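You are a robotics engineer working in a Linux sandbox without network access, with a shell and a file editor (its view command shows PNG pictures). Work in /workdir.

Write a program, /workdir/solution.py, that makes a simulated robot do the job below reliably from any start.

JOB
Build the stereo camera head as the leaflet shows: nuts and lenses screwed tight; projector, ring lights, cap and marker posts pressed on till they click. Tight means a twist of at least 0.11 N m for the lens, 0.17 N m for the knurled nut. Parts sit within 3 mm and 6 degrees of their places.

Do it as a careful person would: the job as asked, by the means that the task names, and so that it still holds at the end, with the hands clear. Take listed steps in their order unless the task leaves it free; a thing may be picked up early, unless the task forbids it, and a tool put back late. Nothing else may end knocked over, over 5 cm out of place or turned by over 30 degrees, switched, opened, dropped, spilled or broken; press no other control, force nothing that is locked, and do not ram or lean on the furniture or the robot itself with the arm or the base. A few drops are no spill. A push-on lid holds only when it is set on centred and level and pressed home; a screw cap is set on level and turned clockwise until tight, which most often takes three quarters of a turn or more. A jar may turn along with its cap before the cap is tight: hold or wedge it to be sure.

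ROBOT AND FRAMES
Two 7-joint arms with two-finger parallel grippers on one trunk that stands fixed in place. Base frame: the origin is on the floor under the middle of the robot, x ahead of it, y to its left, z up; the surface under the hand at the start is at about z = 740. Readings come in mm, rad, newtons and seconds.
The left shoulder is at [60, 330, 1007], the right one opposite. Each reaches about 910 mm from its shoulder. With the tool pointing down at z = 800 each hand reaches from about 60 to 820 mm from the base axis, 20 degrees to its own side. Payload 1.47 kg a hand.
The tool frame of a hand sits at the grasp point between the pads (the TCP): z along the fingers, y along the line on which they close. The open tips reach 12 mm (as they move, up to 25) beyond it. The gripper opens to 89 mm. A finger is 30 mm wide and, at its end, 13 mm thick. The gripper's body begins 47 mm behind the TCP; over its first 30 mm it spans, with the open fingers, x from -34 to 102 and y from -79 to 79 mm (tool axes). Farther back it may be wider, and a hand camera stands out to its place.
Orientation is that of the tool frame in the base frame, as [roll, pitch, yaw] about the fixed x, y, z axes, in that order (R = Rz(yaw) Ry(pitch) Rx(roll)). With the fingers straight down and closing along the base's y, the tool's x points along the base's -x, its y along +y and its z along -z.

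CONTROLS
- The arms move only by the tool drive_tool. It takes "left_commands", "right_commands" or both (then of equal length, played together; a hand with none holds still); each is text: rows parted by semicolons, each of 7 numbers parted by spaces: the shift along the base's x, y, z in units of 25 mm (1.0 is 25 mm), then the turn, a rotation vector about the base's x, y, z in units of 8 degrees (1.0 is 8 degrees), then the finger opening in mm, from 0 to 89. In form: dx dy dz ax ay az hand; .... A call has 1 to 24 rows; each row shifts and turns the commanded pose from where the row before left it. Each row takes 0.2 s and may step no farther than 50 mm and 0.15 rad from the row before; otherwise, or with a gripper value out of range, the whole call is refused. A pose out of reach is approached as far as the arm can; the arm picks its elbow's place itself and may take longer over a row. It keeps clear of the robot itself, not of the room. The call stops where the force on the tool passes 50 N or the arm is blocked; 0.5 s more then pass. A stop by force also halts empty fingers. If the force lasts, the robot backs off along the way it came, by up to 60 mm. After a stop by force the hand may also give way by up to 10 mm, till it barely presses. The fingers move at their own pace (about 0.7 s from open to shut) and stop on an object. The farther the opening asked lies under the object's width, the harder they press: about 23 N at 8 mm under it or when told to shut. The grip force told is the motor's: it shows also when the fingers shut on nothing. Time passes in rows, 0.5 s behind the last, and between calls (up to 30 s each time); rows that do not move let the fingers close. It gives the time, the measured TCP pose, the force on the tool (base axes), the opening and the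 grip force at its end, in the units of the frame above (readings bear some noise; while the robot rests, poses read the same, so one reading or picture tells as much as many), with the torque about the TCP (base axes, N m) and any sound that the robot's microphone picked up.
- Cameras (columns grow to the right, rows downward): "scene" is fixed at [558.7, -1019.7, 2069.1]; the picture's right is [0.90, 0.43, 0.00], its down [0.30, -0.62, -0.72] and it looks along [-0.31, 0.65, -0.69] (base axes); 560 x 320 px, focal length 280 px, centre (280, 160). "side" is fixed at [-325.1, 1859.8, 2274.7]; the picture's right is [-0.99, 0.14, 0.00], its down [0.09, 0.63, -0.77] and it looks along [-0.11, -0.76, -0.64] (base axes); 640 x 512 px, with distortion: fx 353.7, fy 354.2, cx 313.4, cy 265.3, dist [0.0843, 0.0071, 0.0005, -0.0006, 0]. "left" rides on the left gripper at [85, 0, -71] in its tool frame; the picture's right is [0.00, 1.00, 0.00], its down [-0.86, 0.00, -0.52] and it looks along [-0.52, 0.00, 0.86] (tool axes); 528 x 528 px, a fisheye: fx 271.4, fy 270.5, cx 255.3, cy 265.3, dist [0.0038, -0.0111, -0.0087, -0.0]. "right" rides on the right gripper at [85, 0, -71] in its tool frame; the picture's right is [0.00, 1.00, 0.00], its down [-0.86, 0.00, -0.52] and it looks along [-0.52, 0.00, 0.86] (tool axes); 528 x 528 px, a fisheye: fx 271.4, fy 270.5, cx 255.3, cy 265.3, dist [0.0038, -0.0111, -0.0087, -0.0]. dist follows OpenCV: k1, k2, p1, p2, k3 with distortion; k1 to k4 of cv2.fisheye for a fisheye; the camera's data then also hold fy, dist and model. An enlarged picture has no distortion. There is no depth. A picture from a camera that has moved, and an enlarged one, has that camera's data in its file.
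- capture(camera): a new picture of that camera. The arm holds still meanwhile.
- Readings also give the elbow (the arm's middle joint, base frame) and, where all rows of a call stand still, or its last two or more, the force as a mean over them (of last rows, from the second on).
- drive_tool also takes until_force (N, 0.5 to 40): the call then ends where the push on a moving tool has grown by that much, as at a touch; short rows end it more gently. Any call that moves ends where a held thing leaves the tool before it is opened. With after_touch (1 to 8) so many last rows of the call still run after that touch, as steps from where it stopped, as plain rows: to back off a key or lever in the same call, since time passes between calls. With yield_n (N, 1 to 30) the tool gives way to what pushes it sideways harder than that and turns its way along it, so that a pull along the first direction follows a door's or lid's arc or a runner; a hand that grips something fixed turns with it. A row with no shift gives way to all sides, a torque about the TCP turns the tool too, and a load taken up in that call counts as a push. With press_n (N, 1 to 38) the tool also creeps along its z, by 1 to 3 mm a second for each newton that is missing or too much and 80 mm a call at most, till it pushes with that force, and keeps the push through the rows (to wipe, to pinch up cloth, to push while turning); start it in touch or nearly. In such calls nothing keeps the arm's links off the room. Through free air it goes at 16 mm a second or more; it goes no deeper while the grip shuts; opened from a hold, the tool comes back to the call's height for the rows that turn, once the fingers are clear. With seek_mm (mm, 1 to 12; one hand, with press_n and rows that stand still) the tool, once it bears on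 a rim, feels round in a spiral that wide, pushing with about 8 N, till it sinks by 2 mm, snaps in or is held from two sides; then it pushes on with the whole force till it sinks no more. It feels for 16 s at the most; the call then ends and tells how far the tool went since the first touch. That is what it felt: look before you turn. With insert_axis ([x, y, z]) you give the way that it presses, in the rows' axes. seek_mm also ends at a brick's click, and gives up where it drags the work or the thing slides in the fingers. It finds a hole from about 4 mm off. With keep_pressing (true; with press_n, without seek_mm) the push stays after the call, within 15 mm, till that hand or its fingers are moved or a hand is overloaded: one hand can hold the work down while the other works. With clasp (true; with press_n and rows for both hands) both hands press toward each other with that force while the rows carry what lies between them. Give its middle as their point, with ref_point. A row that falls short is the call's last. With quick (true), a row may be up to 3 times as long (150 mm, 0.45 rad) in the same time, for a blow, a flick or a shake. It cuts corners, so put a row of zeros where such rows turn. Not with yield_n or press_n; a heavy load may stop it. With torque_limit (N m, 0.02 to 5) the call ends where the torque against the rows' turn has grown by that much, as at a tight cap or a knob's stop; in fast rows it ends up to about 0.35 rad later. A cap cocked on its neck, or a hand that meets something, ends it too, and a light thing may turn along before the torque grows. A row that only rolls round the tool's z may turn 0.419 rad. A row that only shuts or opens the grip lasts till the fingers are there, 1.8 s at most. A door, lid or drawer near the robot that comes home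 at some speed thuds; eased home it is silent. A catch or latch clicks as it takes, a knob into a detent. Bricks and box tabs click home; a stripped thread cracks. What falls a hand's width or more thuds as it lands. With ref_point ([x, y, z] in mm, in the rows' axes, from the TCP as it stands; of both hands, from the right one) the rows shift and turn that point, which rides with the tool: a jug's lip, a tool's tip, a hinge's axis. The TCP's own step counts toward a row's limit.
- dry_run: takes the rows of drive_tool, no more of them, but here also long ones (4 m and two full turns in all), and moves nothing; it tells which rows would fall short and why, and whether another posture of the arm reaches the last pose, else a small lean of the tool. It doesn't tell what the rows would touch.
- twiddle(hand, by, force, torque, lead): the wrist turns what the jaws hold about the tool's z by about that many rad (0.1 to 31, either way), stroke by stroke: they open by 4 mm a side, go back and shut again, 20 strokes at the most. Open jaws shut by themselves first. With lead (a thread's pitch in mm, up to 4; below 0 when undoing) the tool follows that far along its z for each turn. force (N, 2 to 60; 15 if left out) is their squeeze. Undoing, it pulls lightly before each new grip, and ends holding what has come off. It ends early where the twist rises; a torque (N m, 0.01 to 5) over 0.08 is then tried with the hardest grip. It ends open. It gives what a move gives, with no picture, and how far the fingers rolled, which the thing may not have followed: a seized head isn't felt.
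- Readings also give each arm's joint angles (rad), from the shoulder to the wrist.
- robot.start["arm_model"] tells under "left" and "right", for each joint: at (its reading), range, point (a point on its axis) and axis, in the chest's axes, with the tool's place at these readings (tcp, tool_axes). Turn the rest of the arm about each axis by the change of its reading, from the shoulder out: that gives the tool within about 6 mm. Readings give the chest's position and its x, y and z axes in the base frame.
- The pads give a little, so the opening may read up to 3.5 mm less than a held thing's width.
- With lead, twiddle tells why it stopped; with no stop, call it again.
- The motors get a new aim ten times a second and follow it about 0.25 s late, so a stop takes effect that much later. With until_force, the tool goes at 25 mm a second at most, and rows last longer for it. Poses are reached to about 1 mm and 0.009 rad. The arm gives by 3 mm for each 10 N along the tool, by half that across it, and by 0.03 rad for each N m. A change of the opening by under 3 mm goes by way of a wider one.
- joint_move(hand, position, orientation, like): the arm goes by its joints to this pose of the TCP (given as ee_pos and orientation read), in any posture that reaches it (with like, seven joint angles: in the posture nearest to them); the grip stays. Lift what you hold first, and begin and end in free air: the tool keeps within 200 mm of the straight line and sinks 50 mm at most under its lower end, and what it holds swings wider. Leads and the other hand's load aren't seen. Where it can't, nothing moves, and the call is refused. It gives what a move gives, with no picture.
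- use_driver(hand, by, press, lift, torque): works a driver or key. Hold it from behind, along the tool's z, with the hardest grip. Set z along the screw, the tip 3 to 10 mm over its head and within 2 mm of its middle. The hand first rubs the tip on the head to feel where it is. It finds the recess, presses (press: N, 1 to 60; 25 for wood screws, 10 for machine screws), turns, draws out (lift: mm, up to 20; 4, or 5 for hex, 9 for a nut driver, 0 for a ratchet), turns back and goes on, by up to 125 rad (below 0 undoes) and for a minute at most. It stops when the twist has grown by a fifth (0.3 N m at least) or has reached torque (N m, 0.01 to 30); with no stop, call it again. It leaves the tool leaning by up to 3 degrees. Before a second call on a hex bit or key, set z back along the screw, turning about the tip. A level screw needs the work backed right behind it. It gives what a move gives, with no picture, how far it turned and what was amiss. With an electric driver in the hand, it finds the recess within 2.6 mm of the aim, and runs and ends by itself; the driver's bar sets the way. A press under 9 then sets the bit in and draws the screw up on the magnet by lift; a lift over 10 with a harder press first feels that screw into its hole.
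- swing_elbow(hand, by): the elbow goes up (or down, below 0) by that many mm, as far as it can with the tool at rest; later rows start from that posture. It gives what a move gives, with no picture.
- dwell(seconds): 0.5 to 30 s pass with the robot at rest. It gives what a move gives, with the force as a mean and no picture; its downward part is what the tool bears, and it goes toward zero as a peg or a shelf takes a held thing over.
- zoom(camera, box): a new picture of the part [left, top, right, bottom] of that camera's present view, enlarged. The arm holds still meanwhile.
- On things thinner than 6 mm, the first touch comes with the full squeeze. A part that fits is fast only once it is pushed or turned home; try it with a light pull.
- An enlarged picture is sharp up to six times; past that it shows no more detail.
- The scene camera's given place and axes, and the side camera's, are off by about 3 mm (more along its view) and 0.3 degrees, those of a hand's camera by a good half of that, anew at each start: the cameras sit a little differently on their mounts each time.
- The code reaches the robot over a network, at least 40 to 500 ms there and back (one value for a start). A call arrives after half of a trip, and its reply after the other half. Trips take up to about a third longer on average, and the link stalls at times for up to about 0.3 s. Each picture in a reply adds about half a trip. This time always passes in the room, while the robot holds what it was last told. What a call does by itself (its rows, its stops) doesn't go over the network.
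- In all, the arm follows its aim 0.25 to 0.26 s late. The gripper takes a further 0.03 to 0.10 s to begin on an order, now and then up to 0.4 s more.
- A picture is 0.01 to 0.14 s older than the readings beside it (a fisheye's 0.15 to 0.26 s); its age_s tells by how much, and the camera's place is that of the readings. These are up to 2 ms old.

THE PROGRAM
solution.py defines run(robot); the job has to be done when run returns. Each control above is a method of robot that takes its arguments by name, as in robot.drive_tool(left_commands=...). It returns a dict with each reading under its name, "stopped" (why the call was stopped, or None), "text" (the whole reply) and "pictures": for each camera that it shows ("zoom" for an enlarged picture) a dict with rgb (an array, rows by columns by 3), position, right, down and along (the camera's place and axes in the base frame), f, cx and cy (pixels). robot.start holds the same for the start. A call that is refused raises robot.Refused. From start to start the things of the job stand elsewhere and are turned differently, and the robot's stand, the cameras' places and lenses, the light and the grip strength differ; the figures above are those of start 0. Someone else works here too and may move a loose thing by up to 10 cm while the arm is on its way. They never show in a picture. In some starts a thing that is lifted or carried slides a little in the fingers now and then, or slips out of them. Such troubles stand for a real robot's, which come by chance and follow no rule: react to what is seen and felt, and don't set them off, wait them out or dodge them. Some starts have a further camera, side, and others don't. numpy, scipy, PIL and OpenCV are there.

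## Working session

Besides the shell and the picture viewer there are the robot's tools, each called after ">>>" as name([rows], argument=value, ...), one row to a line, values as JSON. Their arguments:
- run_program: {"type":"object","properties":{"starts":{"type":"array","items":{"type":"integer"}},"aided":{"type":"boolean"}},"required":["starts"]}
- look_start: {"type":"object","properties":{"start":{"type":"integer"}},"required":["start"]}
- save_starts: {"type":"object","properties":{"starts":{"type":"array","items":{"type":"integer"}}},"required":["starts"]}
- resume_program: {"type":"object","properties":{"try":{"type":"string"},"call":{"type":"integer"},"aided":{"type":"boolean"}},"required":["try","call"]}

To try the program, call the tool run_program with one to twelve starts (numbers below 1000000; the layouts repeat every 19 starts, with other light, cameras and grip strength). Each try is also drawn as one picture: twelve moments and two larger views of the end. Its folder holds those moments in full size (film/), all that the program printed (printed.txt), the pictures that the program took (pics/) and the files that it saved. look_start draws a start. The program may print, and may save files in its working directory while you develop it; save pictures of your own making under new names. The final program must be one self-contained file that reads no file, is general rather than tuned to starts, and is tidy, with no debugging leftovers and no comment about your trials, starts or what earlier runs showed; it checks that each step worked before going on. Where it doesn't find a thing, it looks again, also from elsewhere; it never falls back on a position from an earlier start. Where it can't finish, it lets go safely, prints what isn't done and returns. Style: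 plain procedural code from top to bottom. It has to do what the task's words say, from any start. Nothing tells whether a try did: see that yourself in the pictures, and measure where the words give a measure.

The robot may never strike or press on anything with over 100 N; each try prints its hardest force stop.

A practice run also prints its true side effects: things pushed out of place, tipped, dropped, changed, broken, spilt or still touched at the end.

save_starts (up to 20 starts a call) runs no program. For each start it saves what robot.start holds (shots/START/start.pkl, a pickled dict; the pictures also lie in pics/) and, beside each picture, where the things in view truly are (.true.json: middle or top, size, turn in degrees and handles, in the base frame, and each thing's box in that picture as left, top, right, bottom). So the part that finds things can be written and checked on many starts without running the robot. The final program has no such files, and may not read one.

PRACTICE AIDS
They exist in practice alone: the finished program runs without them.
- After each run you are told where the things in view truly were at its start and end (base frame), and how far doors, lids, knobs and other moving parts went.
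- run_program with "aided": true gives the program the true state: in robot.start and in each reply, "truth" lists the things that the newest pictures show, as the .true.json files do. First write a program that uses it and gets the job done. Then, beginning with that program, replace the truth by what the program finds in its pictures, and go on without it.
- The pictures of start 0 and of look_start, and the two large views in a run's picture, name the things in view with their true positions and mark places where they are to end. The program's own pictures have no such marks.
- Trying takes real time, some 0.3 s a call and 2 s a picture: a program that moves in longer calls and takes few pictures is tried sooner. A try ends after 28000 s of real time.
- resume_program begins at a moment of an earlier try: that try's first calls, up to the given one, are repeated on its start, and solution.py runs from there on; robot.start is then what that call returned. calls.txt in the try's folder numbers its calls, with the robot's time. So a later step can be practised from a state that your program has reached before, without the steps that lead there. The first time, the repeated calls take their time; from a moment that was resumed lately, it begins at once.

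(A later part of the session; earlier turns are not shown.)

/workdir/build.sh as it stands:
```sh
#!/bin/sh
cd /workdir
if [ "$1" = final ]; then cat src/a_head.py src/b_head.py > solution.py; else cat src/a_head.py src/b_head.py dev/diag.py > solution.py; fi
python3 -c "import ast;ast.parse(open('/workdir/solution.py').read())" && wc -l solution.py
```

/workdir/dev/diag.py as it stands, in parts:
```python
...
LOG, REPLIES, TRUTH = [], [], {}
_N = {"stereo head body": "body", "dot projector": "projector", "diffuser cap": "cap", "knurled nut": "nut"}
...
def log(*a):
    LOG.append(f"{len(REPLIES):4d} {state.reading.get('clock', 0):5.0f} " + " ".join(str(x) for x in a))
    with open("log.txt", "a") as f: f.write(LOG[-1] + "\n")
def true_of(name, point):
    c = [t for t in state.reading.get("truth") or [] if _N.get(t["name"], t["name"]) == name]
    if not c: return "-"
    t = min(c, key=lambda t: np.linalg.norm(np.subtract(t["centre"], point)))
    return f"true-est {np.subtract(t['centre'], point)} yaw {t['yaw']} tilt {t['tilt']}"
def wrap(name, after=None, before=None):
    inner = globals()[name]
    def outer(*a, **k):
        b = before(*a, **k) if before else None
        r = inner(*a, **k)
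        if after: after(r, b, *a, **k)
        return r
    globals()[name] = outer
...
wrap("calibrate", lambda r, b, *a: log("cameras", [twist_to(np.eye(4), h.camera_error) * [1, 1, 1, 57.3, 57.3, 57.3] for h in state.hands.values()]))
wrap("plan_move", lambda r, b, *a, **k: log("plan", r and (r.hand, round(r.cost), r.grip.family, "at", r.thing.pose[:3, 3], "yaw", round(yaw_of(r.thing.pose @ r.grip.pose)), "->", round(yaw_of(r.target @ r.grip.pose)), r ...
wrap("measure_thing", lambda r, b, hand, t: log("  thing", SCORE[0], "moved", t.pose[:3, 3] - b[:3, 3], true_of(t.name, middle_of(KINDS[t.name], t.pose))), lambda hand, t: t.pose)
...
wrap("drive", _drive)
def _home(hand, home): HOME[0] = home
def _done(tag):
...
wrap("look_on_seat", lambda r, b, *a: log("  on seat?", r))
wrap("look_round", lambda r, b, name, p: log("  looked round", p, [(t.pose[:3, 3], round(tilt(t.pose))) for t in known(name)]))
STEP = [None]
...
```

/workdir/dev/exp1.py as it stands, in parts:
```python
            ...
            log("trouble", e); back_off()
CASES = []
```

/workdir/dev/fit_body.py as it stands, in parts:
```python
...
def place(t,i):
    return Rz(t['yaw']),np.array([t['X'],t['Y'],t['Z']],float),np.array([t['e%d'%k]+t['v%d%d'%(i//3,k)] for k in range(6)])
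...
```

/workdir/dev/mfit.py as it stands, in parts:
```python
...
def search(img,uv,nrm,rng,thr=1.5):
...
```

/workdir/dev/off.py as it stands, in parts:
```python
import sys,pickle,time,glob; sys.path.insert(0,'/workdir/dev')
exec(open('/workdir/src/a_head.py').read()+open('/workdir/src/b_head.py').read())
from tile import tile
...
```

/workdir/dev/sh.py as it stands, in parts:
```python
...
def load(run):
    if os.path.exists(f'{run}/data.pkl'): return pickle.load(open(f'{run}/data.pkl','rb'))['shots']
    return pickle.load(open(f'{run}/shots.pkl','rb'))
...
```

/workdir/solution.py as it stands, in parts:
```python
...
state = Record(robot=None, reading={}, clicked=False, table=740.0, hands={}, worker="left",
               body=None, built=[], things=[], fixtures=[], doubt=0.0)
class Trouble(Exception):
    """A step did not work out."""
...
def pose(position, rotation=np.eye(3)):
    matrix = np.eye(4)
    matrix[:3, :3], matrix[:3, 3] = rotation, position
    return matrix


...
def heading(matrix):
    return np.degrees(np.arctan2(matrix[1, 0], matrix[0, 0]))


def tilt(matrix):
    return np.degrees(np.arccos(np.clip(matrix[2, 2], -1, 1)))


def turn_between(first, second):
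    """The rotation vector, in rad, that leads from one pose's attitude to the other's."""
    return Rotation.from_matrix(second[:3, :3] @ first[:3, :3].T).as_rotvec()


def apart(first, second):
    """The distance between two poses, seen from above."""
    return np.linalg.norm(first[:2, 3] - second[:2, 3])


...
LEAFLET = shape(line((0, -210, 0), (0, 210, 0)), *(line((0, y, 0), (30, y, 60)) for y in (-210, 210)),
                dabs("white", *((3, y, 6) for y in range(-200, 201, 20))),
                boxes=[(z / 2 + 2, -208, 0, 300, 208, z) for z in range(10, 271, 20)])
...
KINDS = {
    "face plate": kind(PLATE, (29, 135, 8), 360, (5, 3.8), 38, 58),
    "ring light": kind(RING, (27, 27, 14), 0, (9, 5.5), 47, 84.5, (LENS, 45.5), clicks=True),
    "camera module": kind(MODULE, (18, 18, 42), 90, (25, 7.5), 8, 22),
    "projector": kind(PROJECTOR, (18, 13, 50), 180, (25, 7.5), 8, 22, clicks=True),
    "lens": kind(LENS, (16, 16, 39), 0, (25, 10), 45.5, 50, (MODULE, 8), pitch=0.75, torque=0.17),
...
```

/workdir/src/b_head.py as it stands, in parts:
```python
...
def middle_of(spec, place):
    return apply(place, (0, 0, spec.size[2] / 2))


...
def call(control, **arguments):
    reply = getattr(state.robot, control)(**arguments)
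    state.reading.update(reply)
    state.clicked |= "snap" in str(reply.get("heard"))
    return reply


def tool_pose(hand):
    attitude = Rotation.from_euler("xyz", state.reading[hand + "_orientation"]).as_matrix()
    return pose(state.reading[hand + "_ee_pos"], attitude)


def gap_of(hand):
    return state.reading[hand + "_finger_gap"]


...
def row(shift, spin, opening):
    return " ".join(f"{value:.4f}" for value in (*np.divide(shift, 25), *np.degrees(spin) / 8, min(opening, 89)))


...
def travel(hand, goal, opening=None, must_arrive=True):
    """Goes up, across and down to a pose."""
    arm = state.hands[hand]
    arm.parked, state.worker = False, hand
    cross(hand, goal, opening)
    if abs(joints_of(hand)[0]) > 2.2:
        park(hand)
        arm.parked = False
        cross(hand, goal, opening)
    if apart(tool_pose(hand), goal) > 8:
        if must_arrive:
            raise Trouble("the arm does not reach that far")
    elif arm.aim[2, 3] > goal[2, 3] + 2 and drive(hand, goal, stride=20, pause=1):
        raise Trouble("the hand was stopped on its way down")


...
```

```bash
cd /workdir; python3 - <<'EOF'
p='/workdir/src/b_head.py'; s=open(p).read()
def rep(a,b):
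    global s
    assert s.count(a)==1, (s.count(a),a)
    s=s.replace(a,b)
rep("    if apart(tool_pose(hand), goal) > 8:\n","    if apart(tool_pose(hand), goal) > 8 or np.linalg.norm(turn_between(tool_pose(hand), goal)) > 0.1:\n")
open(p,'w').write(s)
p='/workdir/dev/diag.py'; s=open(p).read()
i=s.index('wrap("look_round"'); j=s.index('\n',i)
s=s[:i]+'''CASES = []
def _truths(name): return [(t["centre"], t["tilt"]) for t in state.reading.get("truth") or [] if _N.get(t["name"], t["name"]) == name]
def _case(what, name, search, feet):
    CASES.append(dict(what=what, name=name, call=len(REPLIES), count=len(search.views), area=search.area, feet=feet, things=[(x.name, x.pose) for x in state.things], body=state.body, fixtures=[("leaflet" if f is LEAFLET else "rack", p) for f, p in state.fixtures], errors={k: a.camera_error for k, a in state.hands.items()}, built=list(state.built)))
    pickle.dump(CASES, open("cases.pkl", "wb"))
def _hunt(r, b, name, search, feet):
    _case("hunt", name, search, feet)
    if search.area[1] - search.area[0] > 50: log("  hunt", name, np.array(search.area), [(round(float(s), 2), middle_of(KINDS[name], p).round().astype(int).tolist(), round(tilt(p))) for s, p in r[:5]], "truth", _truths(name), "cpu", round(time.process_time() - b))
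wrap("hunt", _hunt, lambda *a: time.process_time())
wrap("best_pose", lambda r, b, name, search: log("  examined", name, round(float(r[0]), 2), middle_of(KINDS[name], r[1]), "tilt", round(tilt(r[1])), true_of(name, middle_of(KINDS[name], r[1])), "cpu", round(time.process_time() - b)), lambda *a: time.process_time())
wrap("drag", lambda r, b, t: log("  dragged", b[:3, 3], t.pose[:3, 3], _truths(t.name)), lambda t: t.pose)
wrap("set_down", lambda r, b, hand, place, opening: log("  set down", place[:3, 3], round(tilt(place))))
wrap("note_fixtures", lambda r, b, s: b or log("  leaflet", [(p[:2, 3], round(heading(p))) for f, p in state.fixtures if f is LEAFLET]), lambda s: len(state.fixtures))'''+s[j:]
s=s.replace('''(r.hand, round(r.cost), r.grip.family,''','''(r.hand, round(r.cost), tuple(map(float, r.grip.family)), "tilt", round(tilt(r.thing.pose)), round(tilt(r.target)),''')
open(p,'w').write(s)
EOF
cat > dev/exp2.py <<'EOF'

# ---- development only: drops on purpose, to practise the recovery
ARMED, DROPPED, CHANCE = [None], set(), [None]
_play0, _fetch0 = play, fetch
def fetch(name, spot):
    plan = _fetch0(name, spot)
    step = len(state.built)
    if CHANCE[0] is None: CHANCE[0] = np.random.default_rng(int(abs(state.body[1, 3]) * 1000) + 1)
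    if step not in DROPPED and step in WANTED[0]:
        DROPPED.add(step); ARMED[0] = CHANCE[0].uniform(0.15, 1.0)
    return plan
def play(hand, rows, goal, **options):
    arm = state.hands[hand]
    if ARMED[0] and arm.load and not options and apart(arm.aim, goal) > 20:
        k = min(int(ARMED[0] * len(rows)), len(rows) - 1); ARMED[0] = None
        rows = list(rows[:k + 2])[:200]
        for i in range(k, len(rows)): rows[i] = " ".join(rows[i].split()[:6] + [str(min(gap_of(hand) + 14, 89))])
        rows += [row((0, 0, 0), (0, 0, 0), min(gap_of(hand) + 14, 89))] * 3 + [row((0, 0, 0), (0, 0, 0), arm.opening)] * 3
        load, arm.load = arm.load, None
        _play0(hand, rows, goal)
        arm.aim, arm.landings = tool_pose(hand), 1
        load.thing.pose = tool_pose(hand) @ load.hold
        call("dwell", seconds=2)
        log("DROP", load.thing.name, load.thing.pose[:3, 3])
        raise Trouble(f"the {load.thing.name} was dropped on purpose")
    return _play0(hand, rows, goal, **options)
WANTED = [None]
_run1 = _run
def _run(robot):
    WANTED[0] = range(0, 6) if int(robot.start["left_ee_pos"][0] * 10) % 3 else (3, 6, 7, 8, 9, 11, 12)
    log("wanted", WANTED[0])
    _run1(robot)
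EOF
./build.sh; cat dev/exp2.py >> solution.py; python3 -c "
import ast,sys
src=open('/workdir/solution.py').read(); compile(src,'s','exec')
exec(src); print('ok')"; cat dev/L.sh
```

```text
1693 solution.py
ok
#!/bin/sh
# compact log: L.sh RUN FROMCALL TOCALL
awk -v a=${2:-0} -v b=${3:-9999} '$1>=a && $1<=b' /workdir/runs/$1/log.txt | grep -v "changed by as much as was asked" | sed -e "s/array(//g; s/'until_force'/uf/; s/'stopped': //; s/, 'insert_axis': \[0, 0, -1\]//; s/the left tool went since the first touch/went/; s/the right tool went since the first touch/went/; s/true-est/E/; s/  */ /g" | cut -c1-${4:-170}
```

>>> run_program(starts=[153,154,157,162], aided=true)

```text
start 153: the program crashed; ended at 268 s after 91 calls; force stops 0; side effects: head projector is still touched; picture: runs/025_start153/film.png
truly, at the start (base frame, mm): face plate middle [696.0, -49.0, 744.0], turned -95.0 degrees; camera module middle [573.0, 181.0, 761.0], turned -66.0 degrees; camera module middle [539.0, -236.0, 761.0], turned -160.0 degrees; dot projector middle [388.0, 311.0, 765.0], turned 79.0 degrees; diffuser cap middle [450.0, -119.0, 746.0], turned 88.0 degrees; lens middle [619.0, 255.0, 759.0], turned -58.0 degrees; ring light middle [465.0, 245.0, 747.0], turned 0.0 degrees; knurled nut middle [763.0, 245.0, 748.0], turned 171.0 degrees; lens middle [569.0, -413.0, 759.0], turned -94.0 degrees; ring light middle [696.0, -261.0, 747.0], turned 68.0 degrees; knurled nut middle [459.0, -218.0, 748.0], turned 133.0 degrees; marker post middle [410.0, 50.0, 789.0], turned 90.0 degrees; marker post middle [410.0, -10.0, 789.0], turned 90.0 degrees; marker post middle [410.0, -70.0, 789.0], turned 90.0 degrees; stereo head body middle [545.0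, -10.0, 767.0], turned -90.0 degrees
truly, at the end (base frame, mm): face plate middle [696.0, -49.0, 744.0], turned -95.0 degrees; camera module middle [573.0, 181.0, 761.0], turned -66.0 degrees; camera module middle [539.0, -236.0, 761.0], turned -160.0 degrees; dot projector middle [545.0, -10.0, 773.0], turned 90.0 degrees; diffuser cap middle [450.0, -119.0, 746.0], turned 88.0 degrees; lens middle [619.0, 255.0, 759.0], turned -58.0 degrees; ring light middle [465.0, 245.0, 747.0], turned 0.0 degrees; knurled nut middle [763.0, 245.0, 748.0], turned 171.0 degrees; lens middle [569.0, -413.0, 759.0], turned -94.0 degrees; ring light middle [696.0, -261.0, 747.0], turned 68.0 degrees; knurled nut middle [459.0, -218.0, 748.0], turned 133.0 degrees; marker post middle [410.0, 50.0, 789.0], turned 90.0 degrees; marker post middle [410.0, -10.0, 789.0], turned 90.0 degrees; marker post middle [410.0, -70.0, 789.0], turned 90.0 degrees; stereo head body middle [545.0, -10.0, 767.0], turned -90.0 degrees; red plug middle [395.0, -518.0, 747.0], turned 0.0 degrees
Trying again: the projector was dropped on purpose.
Traceback (most recent call last):
  File "solution.py", line 1688, in run
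    _run(robot)
    ~~~~^^^^^^^
  File "solution.py", line 1725, in _run
    _run1(robot)
    ~~~~~^^^^^^^
  File "solution.py", line 1596, in run
    if not install(name, spot):
           ~~~~~~~^^^^^^^^^^^^
  File "solution.py", line 1622, in outer
    r = inner(*a, **k)
  File "solution.py", line 1574, in install
    forget(finish((on_seat(name, spot) or [put_on(name, spot)])[0], spot))
                                           ~~~~~~^^^^^^^^^^^^
  File "solution.py", line 1512, in put_on
    plan.thing.fast = not spec.pitch and push_home(hand, home, spec.clicks and abs(plan.grip.lean) > 40)
                                         ~~~~~~~~~^^^^^^^^^^^^^^^^^^^^^^^^^^^^^^^^^^^^^^^^^^^^^^^^^^^^^^
  File "solution.py", line 1621, in outer
    b = before(*a, **k) if before else None
        ~~~~~~^^^^^^^^^
TypeError: _home() takes 2 positional arguments but 3 were given

start 154: the program crashed; ended at 296 s after 111 calls; force stops 0; side effects: head projector is still touched; picture: runs/025_start154/film.png
truly, at the start (base frame, mm): face plate middle [617.0, -70.0, 744.0], turned 92.0 degrees; camera module middle [362.0, 140.0, 761.0], turned -52.0 degrees; camera module middle [458.0, -305.0, 761.0], turned 78.0 degrees; dot projector middle [643.0, 110.0, 765.0], turned 36.0 degrees; diffuser cap middle [364.0, -420.0, 746.0], turned 129.0 degrees; lens middle [439.0, 184.0, 759.0], turned -12.0 degrees; ring light middle [705.0, 193.0, 747.0], turned -118.0 degrees; knurled nut middle [447.0, 118.0, 748.0], turned 156.0 degrees; lens middle [535.0, -321.0, 759.0], turned -46.0 degrees; ring light middle [657.0, -268.0, 747.0], turned 152.0 degrees; knurled nut middle [656.0, -368.0, 748.0], turned 141.0 degrees; marker post middle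 [360.0, -50.0, 789.0], turned 90.0 degrees; marker post middle [360.0, -110.0, 789.0], turned 90.0 degrees; marker post middle [360.0, -170.0, 789.0], turned 90.0 degrees; stereo head body middle [495.0, -110.0, 767.0], turned -90.0 degrees; yellow plug middle [522.0, -608.0, 746.0], turned 0.0 degrees
truly, at the end (base frame, mm): face plate middle [617.0, -70.0, 744.0], turned 92.0 degrees; camera module middle [362.0, 140.0, 761.0], turned -52.0 degrees; camera module middle [458.0, -305.0, 761.0], turned 78.0 degrees; dot projector middle [495.0, -109.0, 779.0], turned 90.0 degrees; diffuser cap middle [364.0, -420.0, 746.0], turned 129.0 degrees; lens middle [439.0, 184.0, 759.0], turned -12.0 degrees; ring light middle [705.0, 193.0, 747.0], turned -118.0 degrees; knurled nut middle [447.0, 118.0, 748.0], turned 156.0 degrees; lens middle [535.0, -321.0, 759.0], turned -46.0 degrees; ring light middle [657.0, -268.0, 747.0], turned 152.0 degrees; knurled nut middle [656.0, -368.0, 748.0], turned 141.0 degrees; marker post middle [360.0, -50.0, 789.0], turned 90.0 degrees; marker post middle [360.0, -110.0, 789.0], turned 90.0 degrees; marker post middle [360.0, -170.0, 789.0], turned 90.0 degrees; stereo head body middle [495.0, -110.0, 767.0], turned -90.0 degrees; leaflet middle [828.0, -115.0, 873.0], turned -92.0 degrees
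Trying again: the projector is not where it was.
Trying again: the projector was dropped on purpose.
Traceback (most recent call last):
  File "solution.py", line 1688, in run
    _run(robot)
    ~~~~^^^^^^^
  File "solution.py", line 1725, in _run
    _run1(robot)
    ~~~~~^^^^^^^
  File "solution.py", line 1596, in run
    if not install(name, spot):
           ~~~~~~~^^^^^^^^^^^^
  File "solution.py", line 1622, in outer
    r = inner(*a, **k)
  File "solution.py", line 1574, in install
    forget(finish((on_seat(name, spot) or [put_on(name, spot)])[0], spot))
                                           ~~~~~~^^^^^^^^^^^^
  File "solution.py", line 1512, in put_on
    plan.thing.fast = not spec.pitch and push_home(hand, home, spec.clicks and abs(plan.grip.lean) > 40)
                                         ~~~~~~~~~^^^^^^^^^^^^^^^^^^^^^^^^^^^^^^^^^^^^^^^^^^^^^^^^^^^^^^
  File "solution.py", line 1621, in outer
    b = before(*a, **k) if before else None
        ~~~~~~^^^^^^^^^
TypeError: _home() takes 2 positional arguments but 3 were given

start 157: the program crashed; ended at 597 s after 204 calls; force stops 0; side effects: head projector is still touched; picture: runs/025_start157/film.png
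truly, at the start (base frame, mm): face plate middle [622.0, 176.0, 744.0], turned -96.0 degrees; camera module middle [700.0, 353.0, 761.0], turned -113.0 degrees; camera module middle [347.0, -288.0, 761.0], turned 155.0 degrees; dot projector middle [451.0, 379.0, 765.0], turned -25.0 degrees; diffuser cap middle [485.0, -110.0, 746.0], turned 131.0 degrees; lens middle [394.0, 215.0, 759.0], turned -153.0 degrees; ring light middle [403.0, 301.0, 747.0], turned 55.0 degrees; knurled nut middle [469.0, 302.0, 748.0], turned 180.0 degrees; lens middle [409.0, -145.0, 759.0], turned 107.0 degrees; ring light middle [566.0, -110.0, 747.0], turned -157.0 degrees; knurled nut middle [445.0, -201.0, 748.0], turned -148.0 degrees; marker post middle [360.0, 150.0, 789.0], turned 90.0 degrees; marker post middle [360.0, 90.0, 789.0], turned 90.0 degrees; marker post middle [360.0, 30.0, 789.0], turned 90.0 degrees; stereo head body middle [495.0, 90.0, 767.0], turned -90.0 degrees; leaflet middle [849.0, -10.0, 873.0], turned -82.0 degrees
truly, at the end (base frame, mm): face plate middle [618.0, 89.0, 744.0], turned -96.0 degrees; camera module middle [700.0, 353.0, 761.0], turned -113.0 degrees; camera module middle [347.0, -288.0, 761.0], turned 155.0 degrees; dot projector middle [495.0, 90.0, 773.0], turned 91.0 degrees; diffuser cap middle [485.0, -110.0, 746.0], turned 131.0 degrees; lens middle [394.0, 215.0, 759.0], turned -153.0 degrees; ring light middle [380.0, 315.0, 747.0], turned 78.0 degrees; knurled nut middle [470.0, 304.0, 748.0], turned -178.0 degrees; lens middle [409.0, -145.0, 759.0], turned 107.0 degrees; ring light middle [566.0, -110.0, 747.0], turned -157.0 degrees; knurled nut middle [445.0, -201.0, 748.0], turned -148.0 degrees; marker post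 middle [360.0, 150.0, 789.0], turned 90.0 degrees; marker post middle [360.0, 90.0, 789.0], turned 90.0 degrees; marker post middle [360.0, 30.0, 789.0], turned 90.0 degrees; stereo head body middle [495.0, 90.0, 767.0], turned -90.0 degrees; red plug middle [345.0, -418.0, 747.0], turned 0.0 degrees
Trying again: the projector was dropped on purpose.
Trying again: the arm does not reach that far.
Traceback (most recent call last):
  File "solution.py", line 1688, in run
    _run(robot)
    ~~~~^^^^^^^
  File "solution.py", line 1725, in _run
    _run1(robot)
    ~~~~~^^^^^^^
  File "solution.py", line 1596, in run
    if not install(name, spot):
           ~~~~~~~^^^^^^^^^^^^
  File "solution.py", line 1622, in outer
    r = inner(*a, **k)
  File "solution.py", line 1574, in install
    forget(finish((on_seat(name, spot) or [put_on(name, spot)])[0], spot))
                                           ~~~~~~^^^^^^^^^^^^
  File "solution.py", line 1512, in put_on
    plan.thing.fast = not spec.pitch and push_home(hand, home, spec.clicks and abs(plan.grip.lean) > 40)
                                         ~~~~~~~~~^^^^^^^^^^^^^^^^^^^^^^^^^^^^^^^^^^^^^^^^^^^^^^^^^^^^^^
  File "solution.py", line 1621, in outer
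    b = before(*a, **k) if before else None
        ~~~~~~^^^^^^^^^
TypeError: _home() takes 2 positional arguments but 3 were given

start 162: the program crashed; ended at 197 s after 80 calls; force stops 0; side effects: head projector is still touched; picture: runs/025_start162/film.png
truly, at the start (base frame, mm): face plate middle [558.0, 62.0, 744.0], turned -89.0 degrees; camera module middle [329.0, 292.0, 761.0], turned 175.0 degrees; camera module middle [389.0, -203.0, 761.0], turned 130.0 degrees; dot projector middle [321.0, -138.0, 765.0], turned 93.0 degrees; diffuser cap middle [323.0, -200.0, 746.0], turned 175.0 degrees; lens middle [340.0, 178.0, 759.0], turned 140.0 degrees; ring light middle [458.0, 264.0, 747.0], turned -142.0 degrees; knurled nut middle [272.0, 123.0, 748.0], turned -128.0 degrees; lens middle [361.0, -415.0, 759.0], turned 174.0 degrees; ring light middle [509.0, -218.0, 747.0], turned 10.0 degrees; knurled nut middle [392.0, -292.0, 748.0], turned 4.0 degrees; marker post middle [310.0, 50.0, 789.0], turned 90.0 degrees; marker post middle [310.0, -10.0, 789.0], turned 90.0 degrees; marker post middle [310.0, -70.0, 789.0], turned 90.0 degrees; stereo head body middle [445.0, -10.0, 767.0], turned -90.0 degrees; yellow plug middle [472.0, -508.0, 746.0], turned 0.0 degrees
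truly, at the end (base frame, mm): face plate middle [558.0, 62.0, 744.0], turned -89.0 degrees; camera module middle [329.0, 292.0, 761.0], turned 175.0 degrees; camera module middle [389.0, -203.0, 761.0], turned 130.0 degrees; dot projector middle [445.0, -10.0, 779.0], turned 90.0 degrees; diffuser cap middle [323.0, -200.0, 746.0], turned 175.0 degrees; lens middle [340.0, 178.0, 759.0], turned 140.0 degrees; ring light middle [458.0, 264.0, 747.0], turned -142.0 degrees; knurled nut middle [272.0, 123.0, 748.0], turned -128.0 degrees; lens middle [361.0, -415.0, 759.0], turned 174.0 degrees; ring light middle [509.0, -218.0, 747.0], turned 10.0 degrees; knurled nut middle [392.0, -292.0, 748.0], turned 4.0 degrees; marker post middle [310.0, 50.0, 789.0], turned 90.0 degrees; marker post middle [310.0, -10.0, 789.0], turned 90.0 degrees; marker post middle [310.0, -70.0, 789.0], turned 90.0 degrees; stereo head body middle [445.0, -10.0, 767.0], turned -90.0 degrees; leaflet middle [802.0, -61.0, 873.0], turned -96.0 degrees
Trying again: the projector was dropped on purpose.
Traceback (most recent call last):
  File "solution.py", line 1688, in run
    _run(robot)
    ~~~~^^^^^^^
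  File "solution.py", line 1725, in _run
    _run1(robot)
    ~~~~~^^^^^^^
  File "solution.py", line 1596, in run
    if not install(name, spot):
           ~~~~~~~^^^^^^^^^^^^
  File "solution.py", line 1622, in outer
    r = inner(*a, **k)
  File "solution.py", line 1574, in install
    forget(finish((on_seat(name, spot) or [put_on(name, spot)])[0], spot))
                                           ~~~~~~^^^^^^^^^^^^
  File "solution.py", line 1512, in put_on
    plan.thing.fast = not spec.pitch and push_home(hand, home, spec.clicks and abs(plan.grip.lean) > 40)
                                         ~~~~~~~~~^^^^^^^^^^^^^^^^^^^^^^^^^^^^^^^^^^^^^^^^^^^^^^^^^^^^^^
  File "solution.py", line 1621, in outer
    b = before(*a, **k) if before else None
        ~~~~~~^^^^^^^^^
TypeError: _home() takes 2 positional arguments but 3 were given
```

```bash
cd /workdir; sed -i 's/def _home(hand, home): HOME/def _home(hand, home, *a): HOME/' dev/diag.py; for n in 153 154 157 162; do echo "#### $n"; dev/L.sh 025_start$n 0 999 260 | grep -v " rel \| body 0\| seat "; done
```

```text
#### 153
 0 0 wanted range(0, 6)
 2 6 == projector (0, 0)
 14 21 leaflet [([ 778.8, -152. ]), 2)]
 31 85 cameras [[ 0.9, 1.4, -2.3, 0.1, 0.1, 0.1]), [-1.5, -2.4, 0.3, 0. , -0.1, 0. ])]
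 31 85 stock 14 body [545.2 -9.4 740. ] -0.2
 31 85 plan ('left', 4, (90.0, 0.0, 0.0, 1.0), 'tilt', 0, 0, 'at', [388.7, 311.9, 740. ]), 'yaw', 79, '->', 90, 52, 52)
 36 112 thing 0.71 moved [ 0. 0.6 -0. ] E [-0.7 -1.5 0. ] yaw 79.0 tilt 0
 38 115 thing 0.69 moved [ 0. -0.4 0. ] E [-0.7 -1.2 -0. ] yaw 79.0 tilt 0
 44 131 DROP projector [544.6 -9.9 795.2]
 44 131 !! back off the projector was dropped on purpose score 0.69 [([520.0, 39.0, 787.0], 0)]
 62 176 on seat? False
 68 189 hunt projector [ 395. 695. -160. 140.] [(0.78, [520, 39, 789], 0), (0.61, [520, 39, 768], 179), (0.6, [520, 39, 768], 179), (0.42, [525, 40, 771], 157), (0.39, [513, 39, 773], 159)] truth [([520.0, 39.0, 787.0], 0)] cpu 22
 76 231 examined projector 0.77 [520.6 39.7 788.9] tilt 0 E [-0.6 -0.7 -1.9] yaw 95.0 tilt 0 cpu 7
 76 231 stock 14 body [545. -10.1 740. ] -0.1
 76 231 plan ('left', 4, (90.0, 0.0, 0.0, 1.0), 'tilt', 0, 0, 'at', [520.6, 39.5, 763.9]), 'yaw', 94, '->', 90, 52, 52)
 78 244 thing 0.75 moved [-0.1 -0.3 -0. ] E [-0.5 -0.4 -1.9] yaw 95.0 tilt 0
 80 247 thing 0.67 moved [ 0.1 -0.2 -0. ] E [-0.6 -0.2 -1.9] yaw 95.0 tilt 0
 88 258 load 0.61 slid [ 0.3 0.2 -0.8] [ 0.3 -0.2 0.1] E [-0. -0.1 -1.3] yaw 90.0 tilt 0
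 91 267 drive {'press_n': 6, 'seek_mm': 3} {'it sank and bears again, or is held from two sides', 'went': '[-0.9, 0.3, -13.1]', 'heard': 'snap'} [544.9, -9.5, 792.8] F [0.2, -0.6, 0.7] gap 36.0
 91 267 entered True
 91 267 end built 0 cpu 83
#### 154
 0 0 wanted range(0, 6)
 3 8 parked right J1 1.51 -> [0.346, -0.571, -0.337]
 3 8 == projector (0, 0)
 15 20 leaflet [([ 734.5, -104. ]), -2)]
 31 76 cameras [[-0.9, -0. , -1.5, 0. , 0. , -0.1]), [-0.5, 0.2, 0. , -0. , -0.2, 0. ])]
 31 76 stock 14 body [ 495.3 -109.5 740. ] -0.0
 31 76 plan ('left', 9, (90.0, 0.0, 0.0, 1.0), 'tilt', 0, 0, 'at', [643.2, 110.8, 740. ]), 'yaw', 36, '->', 90, 52, 52)
 36 104 !! back off the projector is not where it was score 0.0 [([707.0, 66.0, 765.0], 0)]
 56 151 examined projector 0.79 [707.1 66.8 765. ] tilt 0 E [-0.1 -0.8 -0. ] yaw 36.0 tilt 0 cpu 9
 56 151 stock 14 body [ 495. -109.7 740. ] 0.0
 56 151 plan ('left', 26, (0.0, 7.0, 0.0, 0.65), 'tilt', 0, 0, 'at', [707.1, 66.8, 740. ]), 'yaw', 126, '->', -180, 42, 42)
 58 164 thing 0.79 moved [-0.8 -0. -0. ] E [ 0.8 -0.8 -0. ] yaw 36.0 tilt 0
 60 167 thing 0.75 moved [ 0.2 0.5 -0. ] E [ 0.6 -1.3 0. ] yaw 36.0 tilt 0
 66 180 DROP projector [565.4 -49.9 795.8]
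 66 180 !! back off the projector was dropped on purpose score 0.75 [([603.0, -12.0, 773.0], 0)]
 77 199 parked left J1 2.407 -> [0.346, -0.579, -0.333]
 90 236 hunt projector [ 415. 715. -200. 100.] [(0.82, [603, -12, 774], 1), (0.82, [603, -12, 774], 1), (0.56, [603, -12, 755], 180), (0.43, [602, -16, 774], 8), (0.38, [599, -11, 760], 157)] truth [([603.0, -12.0, 773.0], 0)] cpu 17
 97 268 examined projector 0.73 [603. -11.9 774.5] tilt 1 E [ 0. -0.1 -1.5] yaw 65.0 tilt 0 cpu 6
 97 268 stock 14 body [ 494.9 -109.7 740. ] 0.0
 97 268 plan ('right', 3, (90.0, 0.0, 0.0, 1.0), 'tilt', 1, 0, 'at', [603.2, -11.7, 749.5]), 'yaw', -115, '->', -90, 52, 52)
 99 278 thing 0.85 moved [ 0. -0.3 -0.3] E [-0.1 0.1 -1.2] yaw 65.0 tilt 0
 101 281 thing 0.84 moved [ 0.3 0. -0. ] E [-0.4 0.1 -1.2] yaw 65.0 tilt 0
 109 291 load 0.61 slid [ 0.4 -0.2 -0. ] [-0.2 0.3 -0.2] E [ 0. 0.2 -0.5] yaw 90.0 tilt 1
 111 296 entered True
 111 296 end built 0 cpu 101
#### 157
 0 0 wanted range(0, 6)
 3 12 == projector (0, 0)
 15 24 leaflet [([755.8, -19.3]), 9)]
 30 79 cameras [[1. , 1.5, 0.2, 0. , 0. , 0. ]), [ 1.1, -0.7, -2.5, 0. , -0.1, 0. ])]
 30 79 stock 14 body [495.1 90.2 740. ] 0.1
 30 79 plan ('left', 1, (90.0, 0.0, 0.0, 1.0), 'tilt', 0, 0, 'at', [450.3, 379.5, 740. ]), 'yaw', 155, '->', 90, 52, 52)
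 35 106 thing 0.79 moved [ 0. -0.7 0. ] E [0.7 0.2 0. ] yaw -25.0 tilt 0
 37 108 thing 0.81 moved [ 0. 0.5 -0. ] E [ 0.7 -0.3 0. ] yaw -25.0 tilt 0
 43 121 DROP projector [474.7 217.7 804.2]
 43 121 !! back off the projector was dropped on purpose score 0.81 [([456.0, 276.0, 753.0], 90)]
 64 168 examined ring light 0.69 [379.6 315.5 747. ] tilt 0 E [ 0.4 -0.5 -0. ] yaw 78.0 tilt 0 cpu 2
 71 185 hunt projector [325. 625. 68. 368.] [(0.76, [455, 276, 754], 91), (0.76, [455, 276, 754], 91), (0.76, [455, 276, 754], 91), (0.59, [458, 277, 750], 90), (0.52, [456, 276, 754], 90)] truth [([456.0, 276.0, 753.0], 90)] cpu 21
 78 221 examined projector 0.59 [455.8 276.2 754. ] tilt 92 E [ 0.2 -0.2 -1. ] yaw 105.0 tilt 90 cpu 8
 78 221 stock 14 body [495.2 90.7 740. ] 0.1
 78 221 plan ('left', 185, (90.0, -90.0, 11.0, 1.0), 'tilt', 92, 90, 'at', [466.1, 253.5, 754.9]), 'yaw', 114, '->', 135, 43, 52)
 80 235 thing 0.85 moved [ 0. 0.4 -0.2] E [ 0.5 -0.5 -1. ] yaw 105.0 tilt 90
 82 238 thing 0.85 moved [-0.3 0.2 -0.1] E [ 0.7 -0.8 -0.9] yaw 105.0 tilt 90
 91 252 set down [572.5 293.2 752.5] 90
 97 262 examined projector 0.63 [555.8 310.7 754.1] tilt 92 E [ 0.2 -0.7 -1.1] yaw 135.0 tilt 90 cpu 6
 97 262 plan ('left', 55, (90.0, -37.5, 6.0, 1.0), 'tilt', 92, 0, 'at', [573.4, 293. , 755. ]), 'yaw', 135, '->', 135, 52, 52)
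 100 282 thing 0.89 moved [-0.1 0.1 -0. ] E [ 0.3 -0.8 0. ] yaw 135.0 tilt 90
 102 284 thing 0.82 moved [ 0.2 -0.1 0.4] E [-0. -0.6 0.7] yaw 135.0 tilt 90
 107 295 drive {} {'left hand out of reach, approached as far as the arm can': 'row 12 (row 12: joint 6 at its end (1 is at the shoulder); short by 3.'} [561.3, 303.4, 793.7] F [0.5, -0.2, -0.8] gap 36.2
 107 295 !! back off the arm does not reach that far score 0.82 [([553.0, 312.0, 782.0], 8)]
 109 300 drive {uf: 3} {'the arm was blocked (hand on something outside)', 'the left wrist leant on something, up to 55 N': '', 'hardest press of base, trunk or arm so far': '55 N', 'stops so far': '1'} [545.4, 322.4, 792.6] F [0.0, 0.3, -0.5] gap 36.2
 110 301 drive {} {'the left wrist leant on something, up to 12 N': '', 'hardest press of base, trunk or arm so far': '55 N', 'stops so far': '1'} [545.5, 322.5, 792.7] F [-0.3, 0.2, 0.4] gap 48.2
 111 302 drive {} {'the left wrist leant on something, up to 12 N': '', 'hardest press of base, trunk or arm so far': '55 N', 'stops so far': '1'} [545.5, 321.7, 822.2] F [0.1, 0.9, 1.0] gap 48.2
 112 303 drive {} {'hardest press of base, trunk or arm so far': '55 N', 'stops so far': '1'} [545.1, 322.3, 854.4] F [0.9, -0.5, -0.8] gap 48.2
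 113 310 drive {} {'hardest press of base, trunk or arm so far': '55 N', 'stops so far': '1'} [332.0, 213.9, 1095.6] F [0.8, -0.5, -0.5] gap 88.7
 114 311 drive {} {'hardest press of base, trunk or arm so far': '55 N', 'stops so far': '1'} [314.8, 204.7, 1118.5] F [0.0, -0.8, 0.3] gap 88.7
 115 314 drive {} {'hardest press of base, trunk or arm so far': '55 N', 'stops so far': '1'} [314.2, -205.6, 1122.1] F [0.1, -0.2, -0.2] gap 88.8
 120 317 drive {} {'left hand out of reach, approached as far as the arm can': 'row 5 (row 5: joint 5, 6 at its end (1 is at the shoulder); short by 1', 'hardest press of base, trunk or arm so far': '55 N', 'stops so far': '1'} [459.2, 205.4, 1118.2] F [0.5, 0
 121 323 drive {} {'hardest press of base, trunk or arm so far': '55 N', 'stops so far': '1'} [341.6, 292.9, 1046.7] F [0.3, -0.6, 1.7] gap 88.7
 122 324 drive {} {'left hand out of reach, approached as far as the arm can': 'row 2 (row 2: joint 5, 7 at its end (1 is at the shoulder); short by 6', 'hardest press of base, trunk or arm so far': '55 N', 'stops so far': '1'} [335.7, 296.2, 1043.3] F [0.5, 0
 122 324 parked left J1 -2.712 -> [-0.422, -0.187, 0.461]
 123 325 drive {} {'left hand out of reach, approached as far as the arm can': 'row 1 (row 1: joint 5, 7 at its end (1 is at the shoulder); short by 2', 'hardest press of base, trunk or arm so far': '55 N', 'stops so far': '1'} [339.7, 291.4, 1045.5] F [-0.3, 
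 124 328 drive {} {'hardest press of base, trunk or arm so far': '55 N', 'stops so far': '1'} [574.3, -205.3, 1120.8] F [1.4, 0.4, 0.8] gap 88.8
 129 347 drive {} {'hardest press of base, trunk or arm so far': '55 N', 'stops so far': '1'} [378.6, -350.6, 1001.3] F [0.4, -0.3, -0.2] gap 88.8
 130 350 drive {} {'hardest press of base, trunk or arm so far': '55 N', 'stops so far': '1'} [381.3, 173.2, 866.1] F [-0.7, 0.3, -0.1] gap 88.7
 132 353 drive {} {'hardest press of base, trunk or arm so far': '55 N', 'stops so far': '1'} [442.8, 152.6, 884.1] F [0.3, -0.3, -0.5] gap 88.7
 134 356 drive {} {'hardest press of base, trunk or arm so far': '55 N', 'stops so far': '1'} [485.4, 139.7, 898.5] F [0.5, -0.6, -0.4] gap 88.7
 135 356 examined face plate 0.92 [618.5 89.4 744. ] tilt 0 E [-0.5 -0.4 -0. ] yaw -96.0 tilt 0 cpu 92
 136 391 drive {} {'left hand out of reach, approached as far as the arm can': 'row 21 (row 21: joint 1, 5, 7 at its end (1 is at the shoulder); short', 'hardest press of base, trunk or arm so far': '55 N', 'stops so far': '1'} [572.6, 331.2, 901.8] F [0.0, -0
 137 392 drive {} {'left hand out of reach, approached as far as the arm can': 'row 1 (row 1: joint 1, 5, 7 at its end (1 is at the shoulder); short b', 'hardest press of base, trunk or arm so far': '55 N', 'stops so far': '1'} [572.9, 330.1, 901.5] F [-0.4, 0
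 138 394 drive {} {'left hand out of reach, approached as far as the arm can': 'row 4 (row 4: joint 5, 7 at its end (1 is at the shoulder); short by 3', 'hardest press of base, trunk or arm so far': '55 N', 'stops so far': '1'} [477.5, 327.5, 921.7] F [0.2, 0.
 139 401 joint {'position': [477.5, 327.5, 921.7], 'orientation': [-3.131, 0.004, 0.148], 'like': [0, -0.3, 0, 2.2, 0, 1.2, -3.074]} {'hardest press of base, trunk or arm so far': '55 N', 'stops so far': '1'} [477.5, 327.4, 922.0] F [-0.1, 0.7, 0.3] gap 88.7
 139 401 parked left J1 -3.049 -> [-2.068, -1.932, 0.902]
 140 405 drive {} {'hardest press of base, trunk or arm so far': '55 N', 'stops so far': '1'} [700.0, 353.0, 935.5] F [0.2, -0.3, 0.2] gap 88.7
 142 409 drive {} {'hardest press of base, trunk or arm so far': '55 N', 'stops so far': '1'} [701.2, 355.3, 934.7] F [0.4, -0.5, -0.2] gap 88.7
 143 412 drive {} {'hardest press of base, trunk or arm so far': '55 N', 'stops so far': '1'} [380.0, 349.0, 999.5] F [-0.4, 0.4, -0.1] gap 88.7
 144 414 joint {'position': [380.0, 349.0, 999.5], 'orientation': [-3.138, 0.002, -1.925], 'like': [0, -0.3, 0, 2.2, 0, 1.2, -3.028]} {'hardest press of base, trunk or arm so far': '55 N', 'stops so far': '1'} [379.8, 349.2, 1000.1] F [-0.1, -1.1, -0.7] gap 88
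 144 414 parked left J1 -2.545 -> [-0.754, -0.656, 0.555]
 145 418 drive {} {'hardest press of base, trunk or arm so far': '55 N', 'stops so far': '1'} [702.1, 354.5, 934.7] F [0.1, 0.0, 0.4] gap 88.7
 147 422 drive {} {'hardest press of base, trunk or arm so far': '55 N', 'stops so far': '1'} [697.3, 355.4, 935.7] F [0.3, -0.4, 0.1] gap 88.7
 148 422 hunt camera module [549. 849. 205. 505.] [(0.65, [700, 354, 760], 0), (0.35, [643, 208, 767], 90), (0.35, [643, 211, 758], 178), (0.32, [648, 214, 770], 178), (0.29, [645, 213, 763], 161)] truth [([700.0, 353.0, 761.0], 0), ([347.0, -288.0, 761.0], 0)
 149 443 drive {} {'hardest press of base, trunk or arm so far': '55 N', 'stops so far': '1'} [707.3, 372.9, 885.1] F [0.1, 1.6, -0.2] gap 88.7
 150 445 drive {} {'hardest press of base, trunk or arm so far': '55 N', 'stops so far': '1'} [708.3, 374.3, 880.5] F [0.5, 0.1, 0.4] gap 88.7
 152 448 drive {} {'hardest press of base, trunk or arm so far': '55 N', 'stops so far': '1'} [678.3, 357.4, 880.9] F [0.1, 0.4, 0.4] gap 88.7
 154 452 drive {} {'hardest press of base, trunk or arm so far': '55 N', 'stops so far': '1'} [700.9, 330.1, 880.9] F [0.8, -1.2, -0.3] gap 88.7
 155 452 examined camera module 0.65 [699.8 353.7 761. ] tilt 0 E [ 0.2 -0.7 -0. ] yaw -113.0 tilt 0 cpu 5
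 156 463 drive {} {'hardest press of base, trunk or arm so far': '55 N', 'stops so far': '1'} [587.7, 293.4, 931.0] F [-0.1, -0.3, 0.5] gap 88.7
 157 465 drive {} {'hardest press of base, trunk or arm so far': '55 N', 'stops so far': '1'} [573.5, 289.6, 938.2] F [-0.2, 0.0, -0.2] gap 88.7
 159 469 drive {} {'hardest press of base, trunk or arm so far': '55 N', 'stops so far': '1'} [576.2, 291.4, 936.4] F [0.3, 0.3, 0.3] gap 88.7
 161 472 drive {} {'hardest press of base, trunk or arm so far': '55 N', 'stops so far': '1'} [573.7, 294.0, 936.6] F [1.4, -0.7, 0.6] gap 88.7
 162 472 hunt projector [424. 724. 143. 443.] [(0.81, [567, 296, 754], 92), (0.77, [567, 296, 754], 94), (0.62, [567, 296, 753], 93), (0.59, [567, 296, 756], 94), (0.58, [566, 297, 754], 86)] truth [([566.0, 296.0, 753.0], 90)] cpu 20
 163 499 drive {} {'hardest press of base, trunk or arm so far': '55 N', 'stops so far': '1'} [576.8, 313.4, 879.0] F [0.2, -0.4, -0.5] gap 88.7
 164 500 drive {} {'hardest press of base, trunk or arm so far': '55 N', 'stops so far': '1'} [576.5, 315.2, 874.7] F [-0.2, 0.3, 0.1] gap 88.7
 166 504 drive {} {'hardest press of base, trunk or arm so far': '55 N', 'stops so far': '1'} [543.8, 300.6, 874.0] F [-0.1, 0.0, -0.2] gap 88.7
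 168 508 drive {} {'hardest press of base, trunk or arm so far': '55 N', 'stops so far': '1'} [563.1, 272.2, 874.0] F [0.5, 0.7, -0.2] gap 88.7
 169 508 examined projector 0.7 [566.7 296.1 754. ] tilt 93 E [-0.7 -0.1 -1. ] yaw 134.0 tilt 90 cpu 6
 169 508 stock 14 body [494.9 91. 740. ] 0.0
 169 508 plan ('left', 58, (90.0, -37.5, 6.0, 1.0), 'tilt', 93, 0, 'at', [588.9, 284.8, 755.3]), 'yaw', 153, '->', 135, 52, 52)
 170 529 drive {} {'hardest press of base, trunk or arm so far': '55 N', 'stops so far': '1'} [556.3, 300.8, 825.3] F [-0.3, 0.1, -0.2] gap 51.9
 171 529 thing 0.87 moved [0.2 0.2 0.5] E [-0.8 -0.2 -0.4] yaw 134.0 tilt 90
 172 532 drive {uf: 5} {'hardest press of base, trunk or arm so far': '55 N', 'stops so far': '1'} [555.7, 299.8, 798.7] F [0.6, 0.0, -0.2] gap 51.9
 173 532 thing 0.8 moved [ 0.4 -0.2 0.3] E [-1.4 0. 0.6] yaw 134.0 tilt 90
 174 534 drive {uf: 5} {'hardest press of base, trunk or arm so far': '55 N', 'stops so far': '1'} [555.5, 301.6, 769.1] F [0.6, 0.4, -0.3] gap 51.9
 175 535 drive {uf: 5} {'hardest press of base, trunk or arm so far': '55 N', 'stops so far': '1'} [556.0, 300.8, 765.9] F [-0.3, -0.2, -0.7] gap 51.9
 176 536 drive {} {'hardest press of base, trunk or arm so far': '55 N', 'stops so far': '1'} [556.1, 300.8, 766.0] F [0.5, -0.5, -0.1] gap 36.0
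 177 537 drive {} {'hardest press of base, trunk or arm so far': '55 N', 'stops so far': '1'} [556.0, 301.1, 796.4] F [-0.4, -0.1, -0.8] gap 36.0
 178 542 drive {} {'hardest press of base, trunk or arm so far': '55 N', 'stops so far': '1'} [566.1, 300.5, 795.2] F [0.8, 0.0, 0.4] gap 36.0
 180 546 drive {} {'hardest press of base, trunk or arm so far': '55 N', 'stops so far': '1'} [565.9, 300.6, 775.3] F [-0.2, 0.3, -0.1] gap 52.0
 181 548 drive {} {'hardest press of base, trunk or arm so far': '55 N', 'stops so far': '1'} [565.9, 300.1, 805.3] F [-0.4, -0.6, 0.6] gap 52.0
 181 548 set down [554.8 311. 739.8] 0
 182 549 drive {} {'hardest press of base, trunk or arm so far': '55 N', 'stops so far': '1'} [566.3, 300.8, 821.7] F [0.2, -0.5, -0.4] gap 52.0
 183 552 drive {} {'hardest press of base, trunk or arm so far': '55 N', 'stops so far': '1'} [564.4, 333.2, 884.8] F [-0.5, 0.4, 0.0] gap 88.8
 185 556 drive {} {'hardest press of base, trunk or arm so far': '55 N', 'stops so far': '1'} [533.5, 316.9, 884.9] F [-0.1, -0.2, -0.2] gap 88.8
 187 560 drive {} {'hardest press of base, trunk or arm so far': '55 N', 'stops so far': '1'} [553.8, 288.8, 885.0] F [0.5, 0.3, 0.3] gap 88.8
 188 560 examined projector 0.68 [548.2 318.6 765. ] tilt 0 E [-0.2 -0.6 -0. ] yaw -45.0 tilt 0 cpu 6
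 188 560 plan ('left', 8, (0.0, 0.0, 0.0, 1.0), 'tilt', 0, 0, 'at', [548.2, 318.6, 740. ]), 'yaw', 46, '->', -180, 42, 42)
 189 573 drive {} {'hardest press of base, trunk or arm so far': '55 N', 'stops so far': '1'} [549.7, 312.8, 851.3] F [-0.5, 0.2, -0.4] gap 41.6
 190 574 drive {} {'hardest press of base, trunk or arm so far': '55 N', 'stops so far': '1'} [548.6, 318.3, 843.6] F [0.5, 0.4, 0.3] gap 41.6
 191 574 thing 0.76 moved [ 0.3 0.5 -0. ] E [-0.5 -1.1 -0. ] yaw -45.0 tilt 0
 192 577 drive {uf: 5} {'hardest press of base, trunk or arm so far': '55 N', 'stops so far': '1'} [548.4, 318.5, 818.9] F [0.6, -0.7, 0.6] gap 41.6
 193 577 thing 0.78 moved [0.4 0.4 0. ] E [-0.9 -1.5 -0. ] yaw -45.0 tilt 0
 194 580 drive {uf: 5} {'hardest press of base, trunk or arm so far': '55 N', 'stops so far': '1'} [548.7, 319.3, 786.0] F [-0.2, 0.5, -0.2] gap 41.6
 195 581 drive {uf: 5} {'hardest press of base, trunk or arm so far': '55 N', 'stops so far': '1'} [548.9, 319.1, 782.0] F [0.3, 0.5, -0.4] gap 41.6
 196 582 drive {} {'hardest press of base, trunk or arm so far': '55 N', 'stops so far': '1'} [548.9, 319.1, 782.0] F [0.5, 0.0, 0.5] gap 26.3
 197 584 drive {} {'hardest press of base, trunk or arm so far': '55 N', 'stops so far': '1'} [547.4, 319.5, 846.6] F [0.6, 0.2, -0.8] gap 26.3
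 198 588 drive {} {'hardest press of base, trunk or arm so far': '55 N', 'stops so far': '1'} [494.5, 90.4, 847.1] F [-0.7, 0.2, -0.3] gap 26.3
 199 589 drive {} {'hardest press of base, trunk or arm so far': '55 N', 'stops so far': '1'} [494.8, 91.2, 824.8] F [0.2, 0.2, -0.1] gap 26.3
 201 589 load 0.6 slid [ 0.6 -0.1 -0.6] [-0.5 -1.2 -0.5] E [ 1.5 -0.3 0.8] yaw 90.0 tilt 0
 202 592 drive {uf: 6} {'hardest press of base, trunk or arm so far': '55 N', 'stops so far': '1'} [495.4, 90.3, 807.6] F [0.6, 0.8, -0.4] gap 26.3
 204 597 drive {'press_n': 6, 'seek_mm': 3} {'it sank and bears again, or is held from two sides', 'went': '[-0.8, 0.0, -12.9]', 'heard': 'snap', 'hardest press of base, trunk or arm so far': '55 N', 'stops so far': '1'} [494.2, 89.9, 790.1] F [-0.9, -0.2, 0.5
 204 597 entered True
 204 597 end built 0 cpu 273
#### 162
 0 0 wanted range(0, 6)
 3 7 == projector (0, 0)
 15 19 leaflet [([714.7, -47.2]), -6)]
 31 75 cameras [[ 1.3, -0.3, 1.4, 0. , 0.1, 0.1]), [ 1.9, 1.1, -1.1, -0. , 0.2, 0. ])]
 31 75 stock 14 body [444.8 -9.6 740. ] 0.2
 31 75 plan ('right', 2, (90.0, 0.0, 0.0, 1.0), 'tilt', 0, 0, 'at', [ 321.9, -137.2, 740. ]), 'yaw', -88, '->', -90, 52, 52)
 34 98 thing 0.76 moved [ 0.2 -1. -0. ] E [-1.1 0.2 0. ] yaw 93.0 tilt 0
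 36 100 thing 0.72 moved [-0.2 -0.5 -0. ] E [-0.9 0.7 0. ] yaw 93.0 tilt 0
 41 110 drive {} {'heard': 'thud'} [381.6, -74.5, 864.6] F [-0.2, -0.3, 0.8] gap 26.0
 42 112 DROP projector [381.5 -73.7 822.3]
 42 112 !! back off the projector was dropped on purpose score 0.72 [([355.0, -103.0, 765.0], 0)]
 63 159 examined projector 0.8 [ 355. -103.3 765. ] tilt 0 E [ 0. 0.3 -0. ] yaw 96.0 tilt 0 cpu 13
 63 159 stock 14 body [445.1 -9.3 740. ] 0.2
 63 159 plan ('right', 16, (90.0, 0.0, 0.0, 0.3), 'tilt', 0, 0, 'at', [ 355. , -103.3, 740. ]), 'yaw', -82, '->', -90, 52, 52)
 66 178 thing 0.77 moved [ 0.6 -0.3 -0. ] E [-0.6 0.6 0. ] yaw 96.0 tilt 0
 68 181 thing 0.72 moved [-0.2 -0.2 -0. ] E [-0.4 0.8 0. ] yaw 96.0 tilt 0
 76 190 load 0.65 slid [0.4 0.4 0.6] [ 1. 0.1 -0.2] E [-0.7 0.7 -0.1] yaw 90.0 tilt 0
 80 197 entered True
 80 197 end built 0 cpu 68
```

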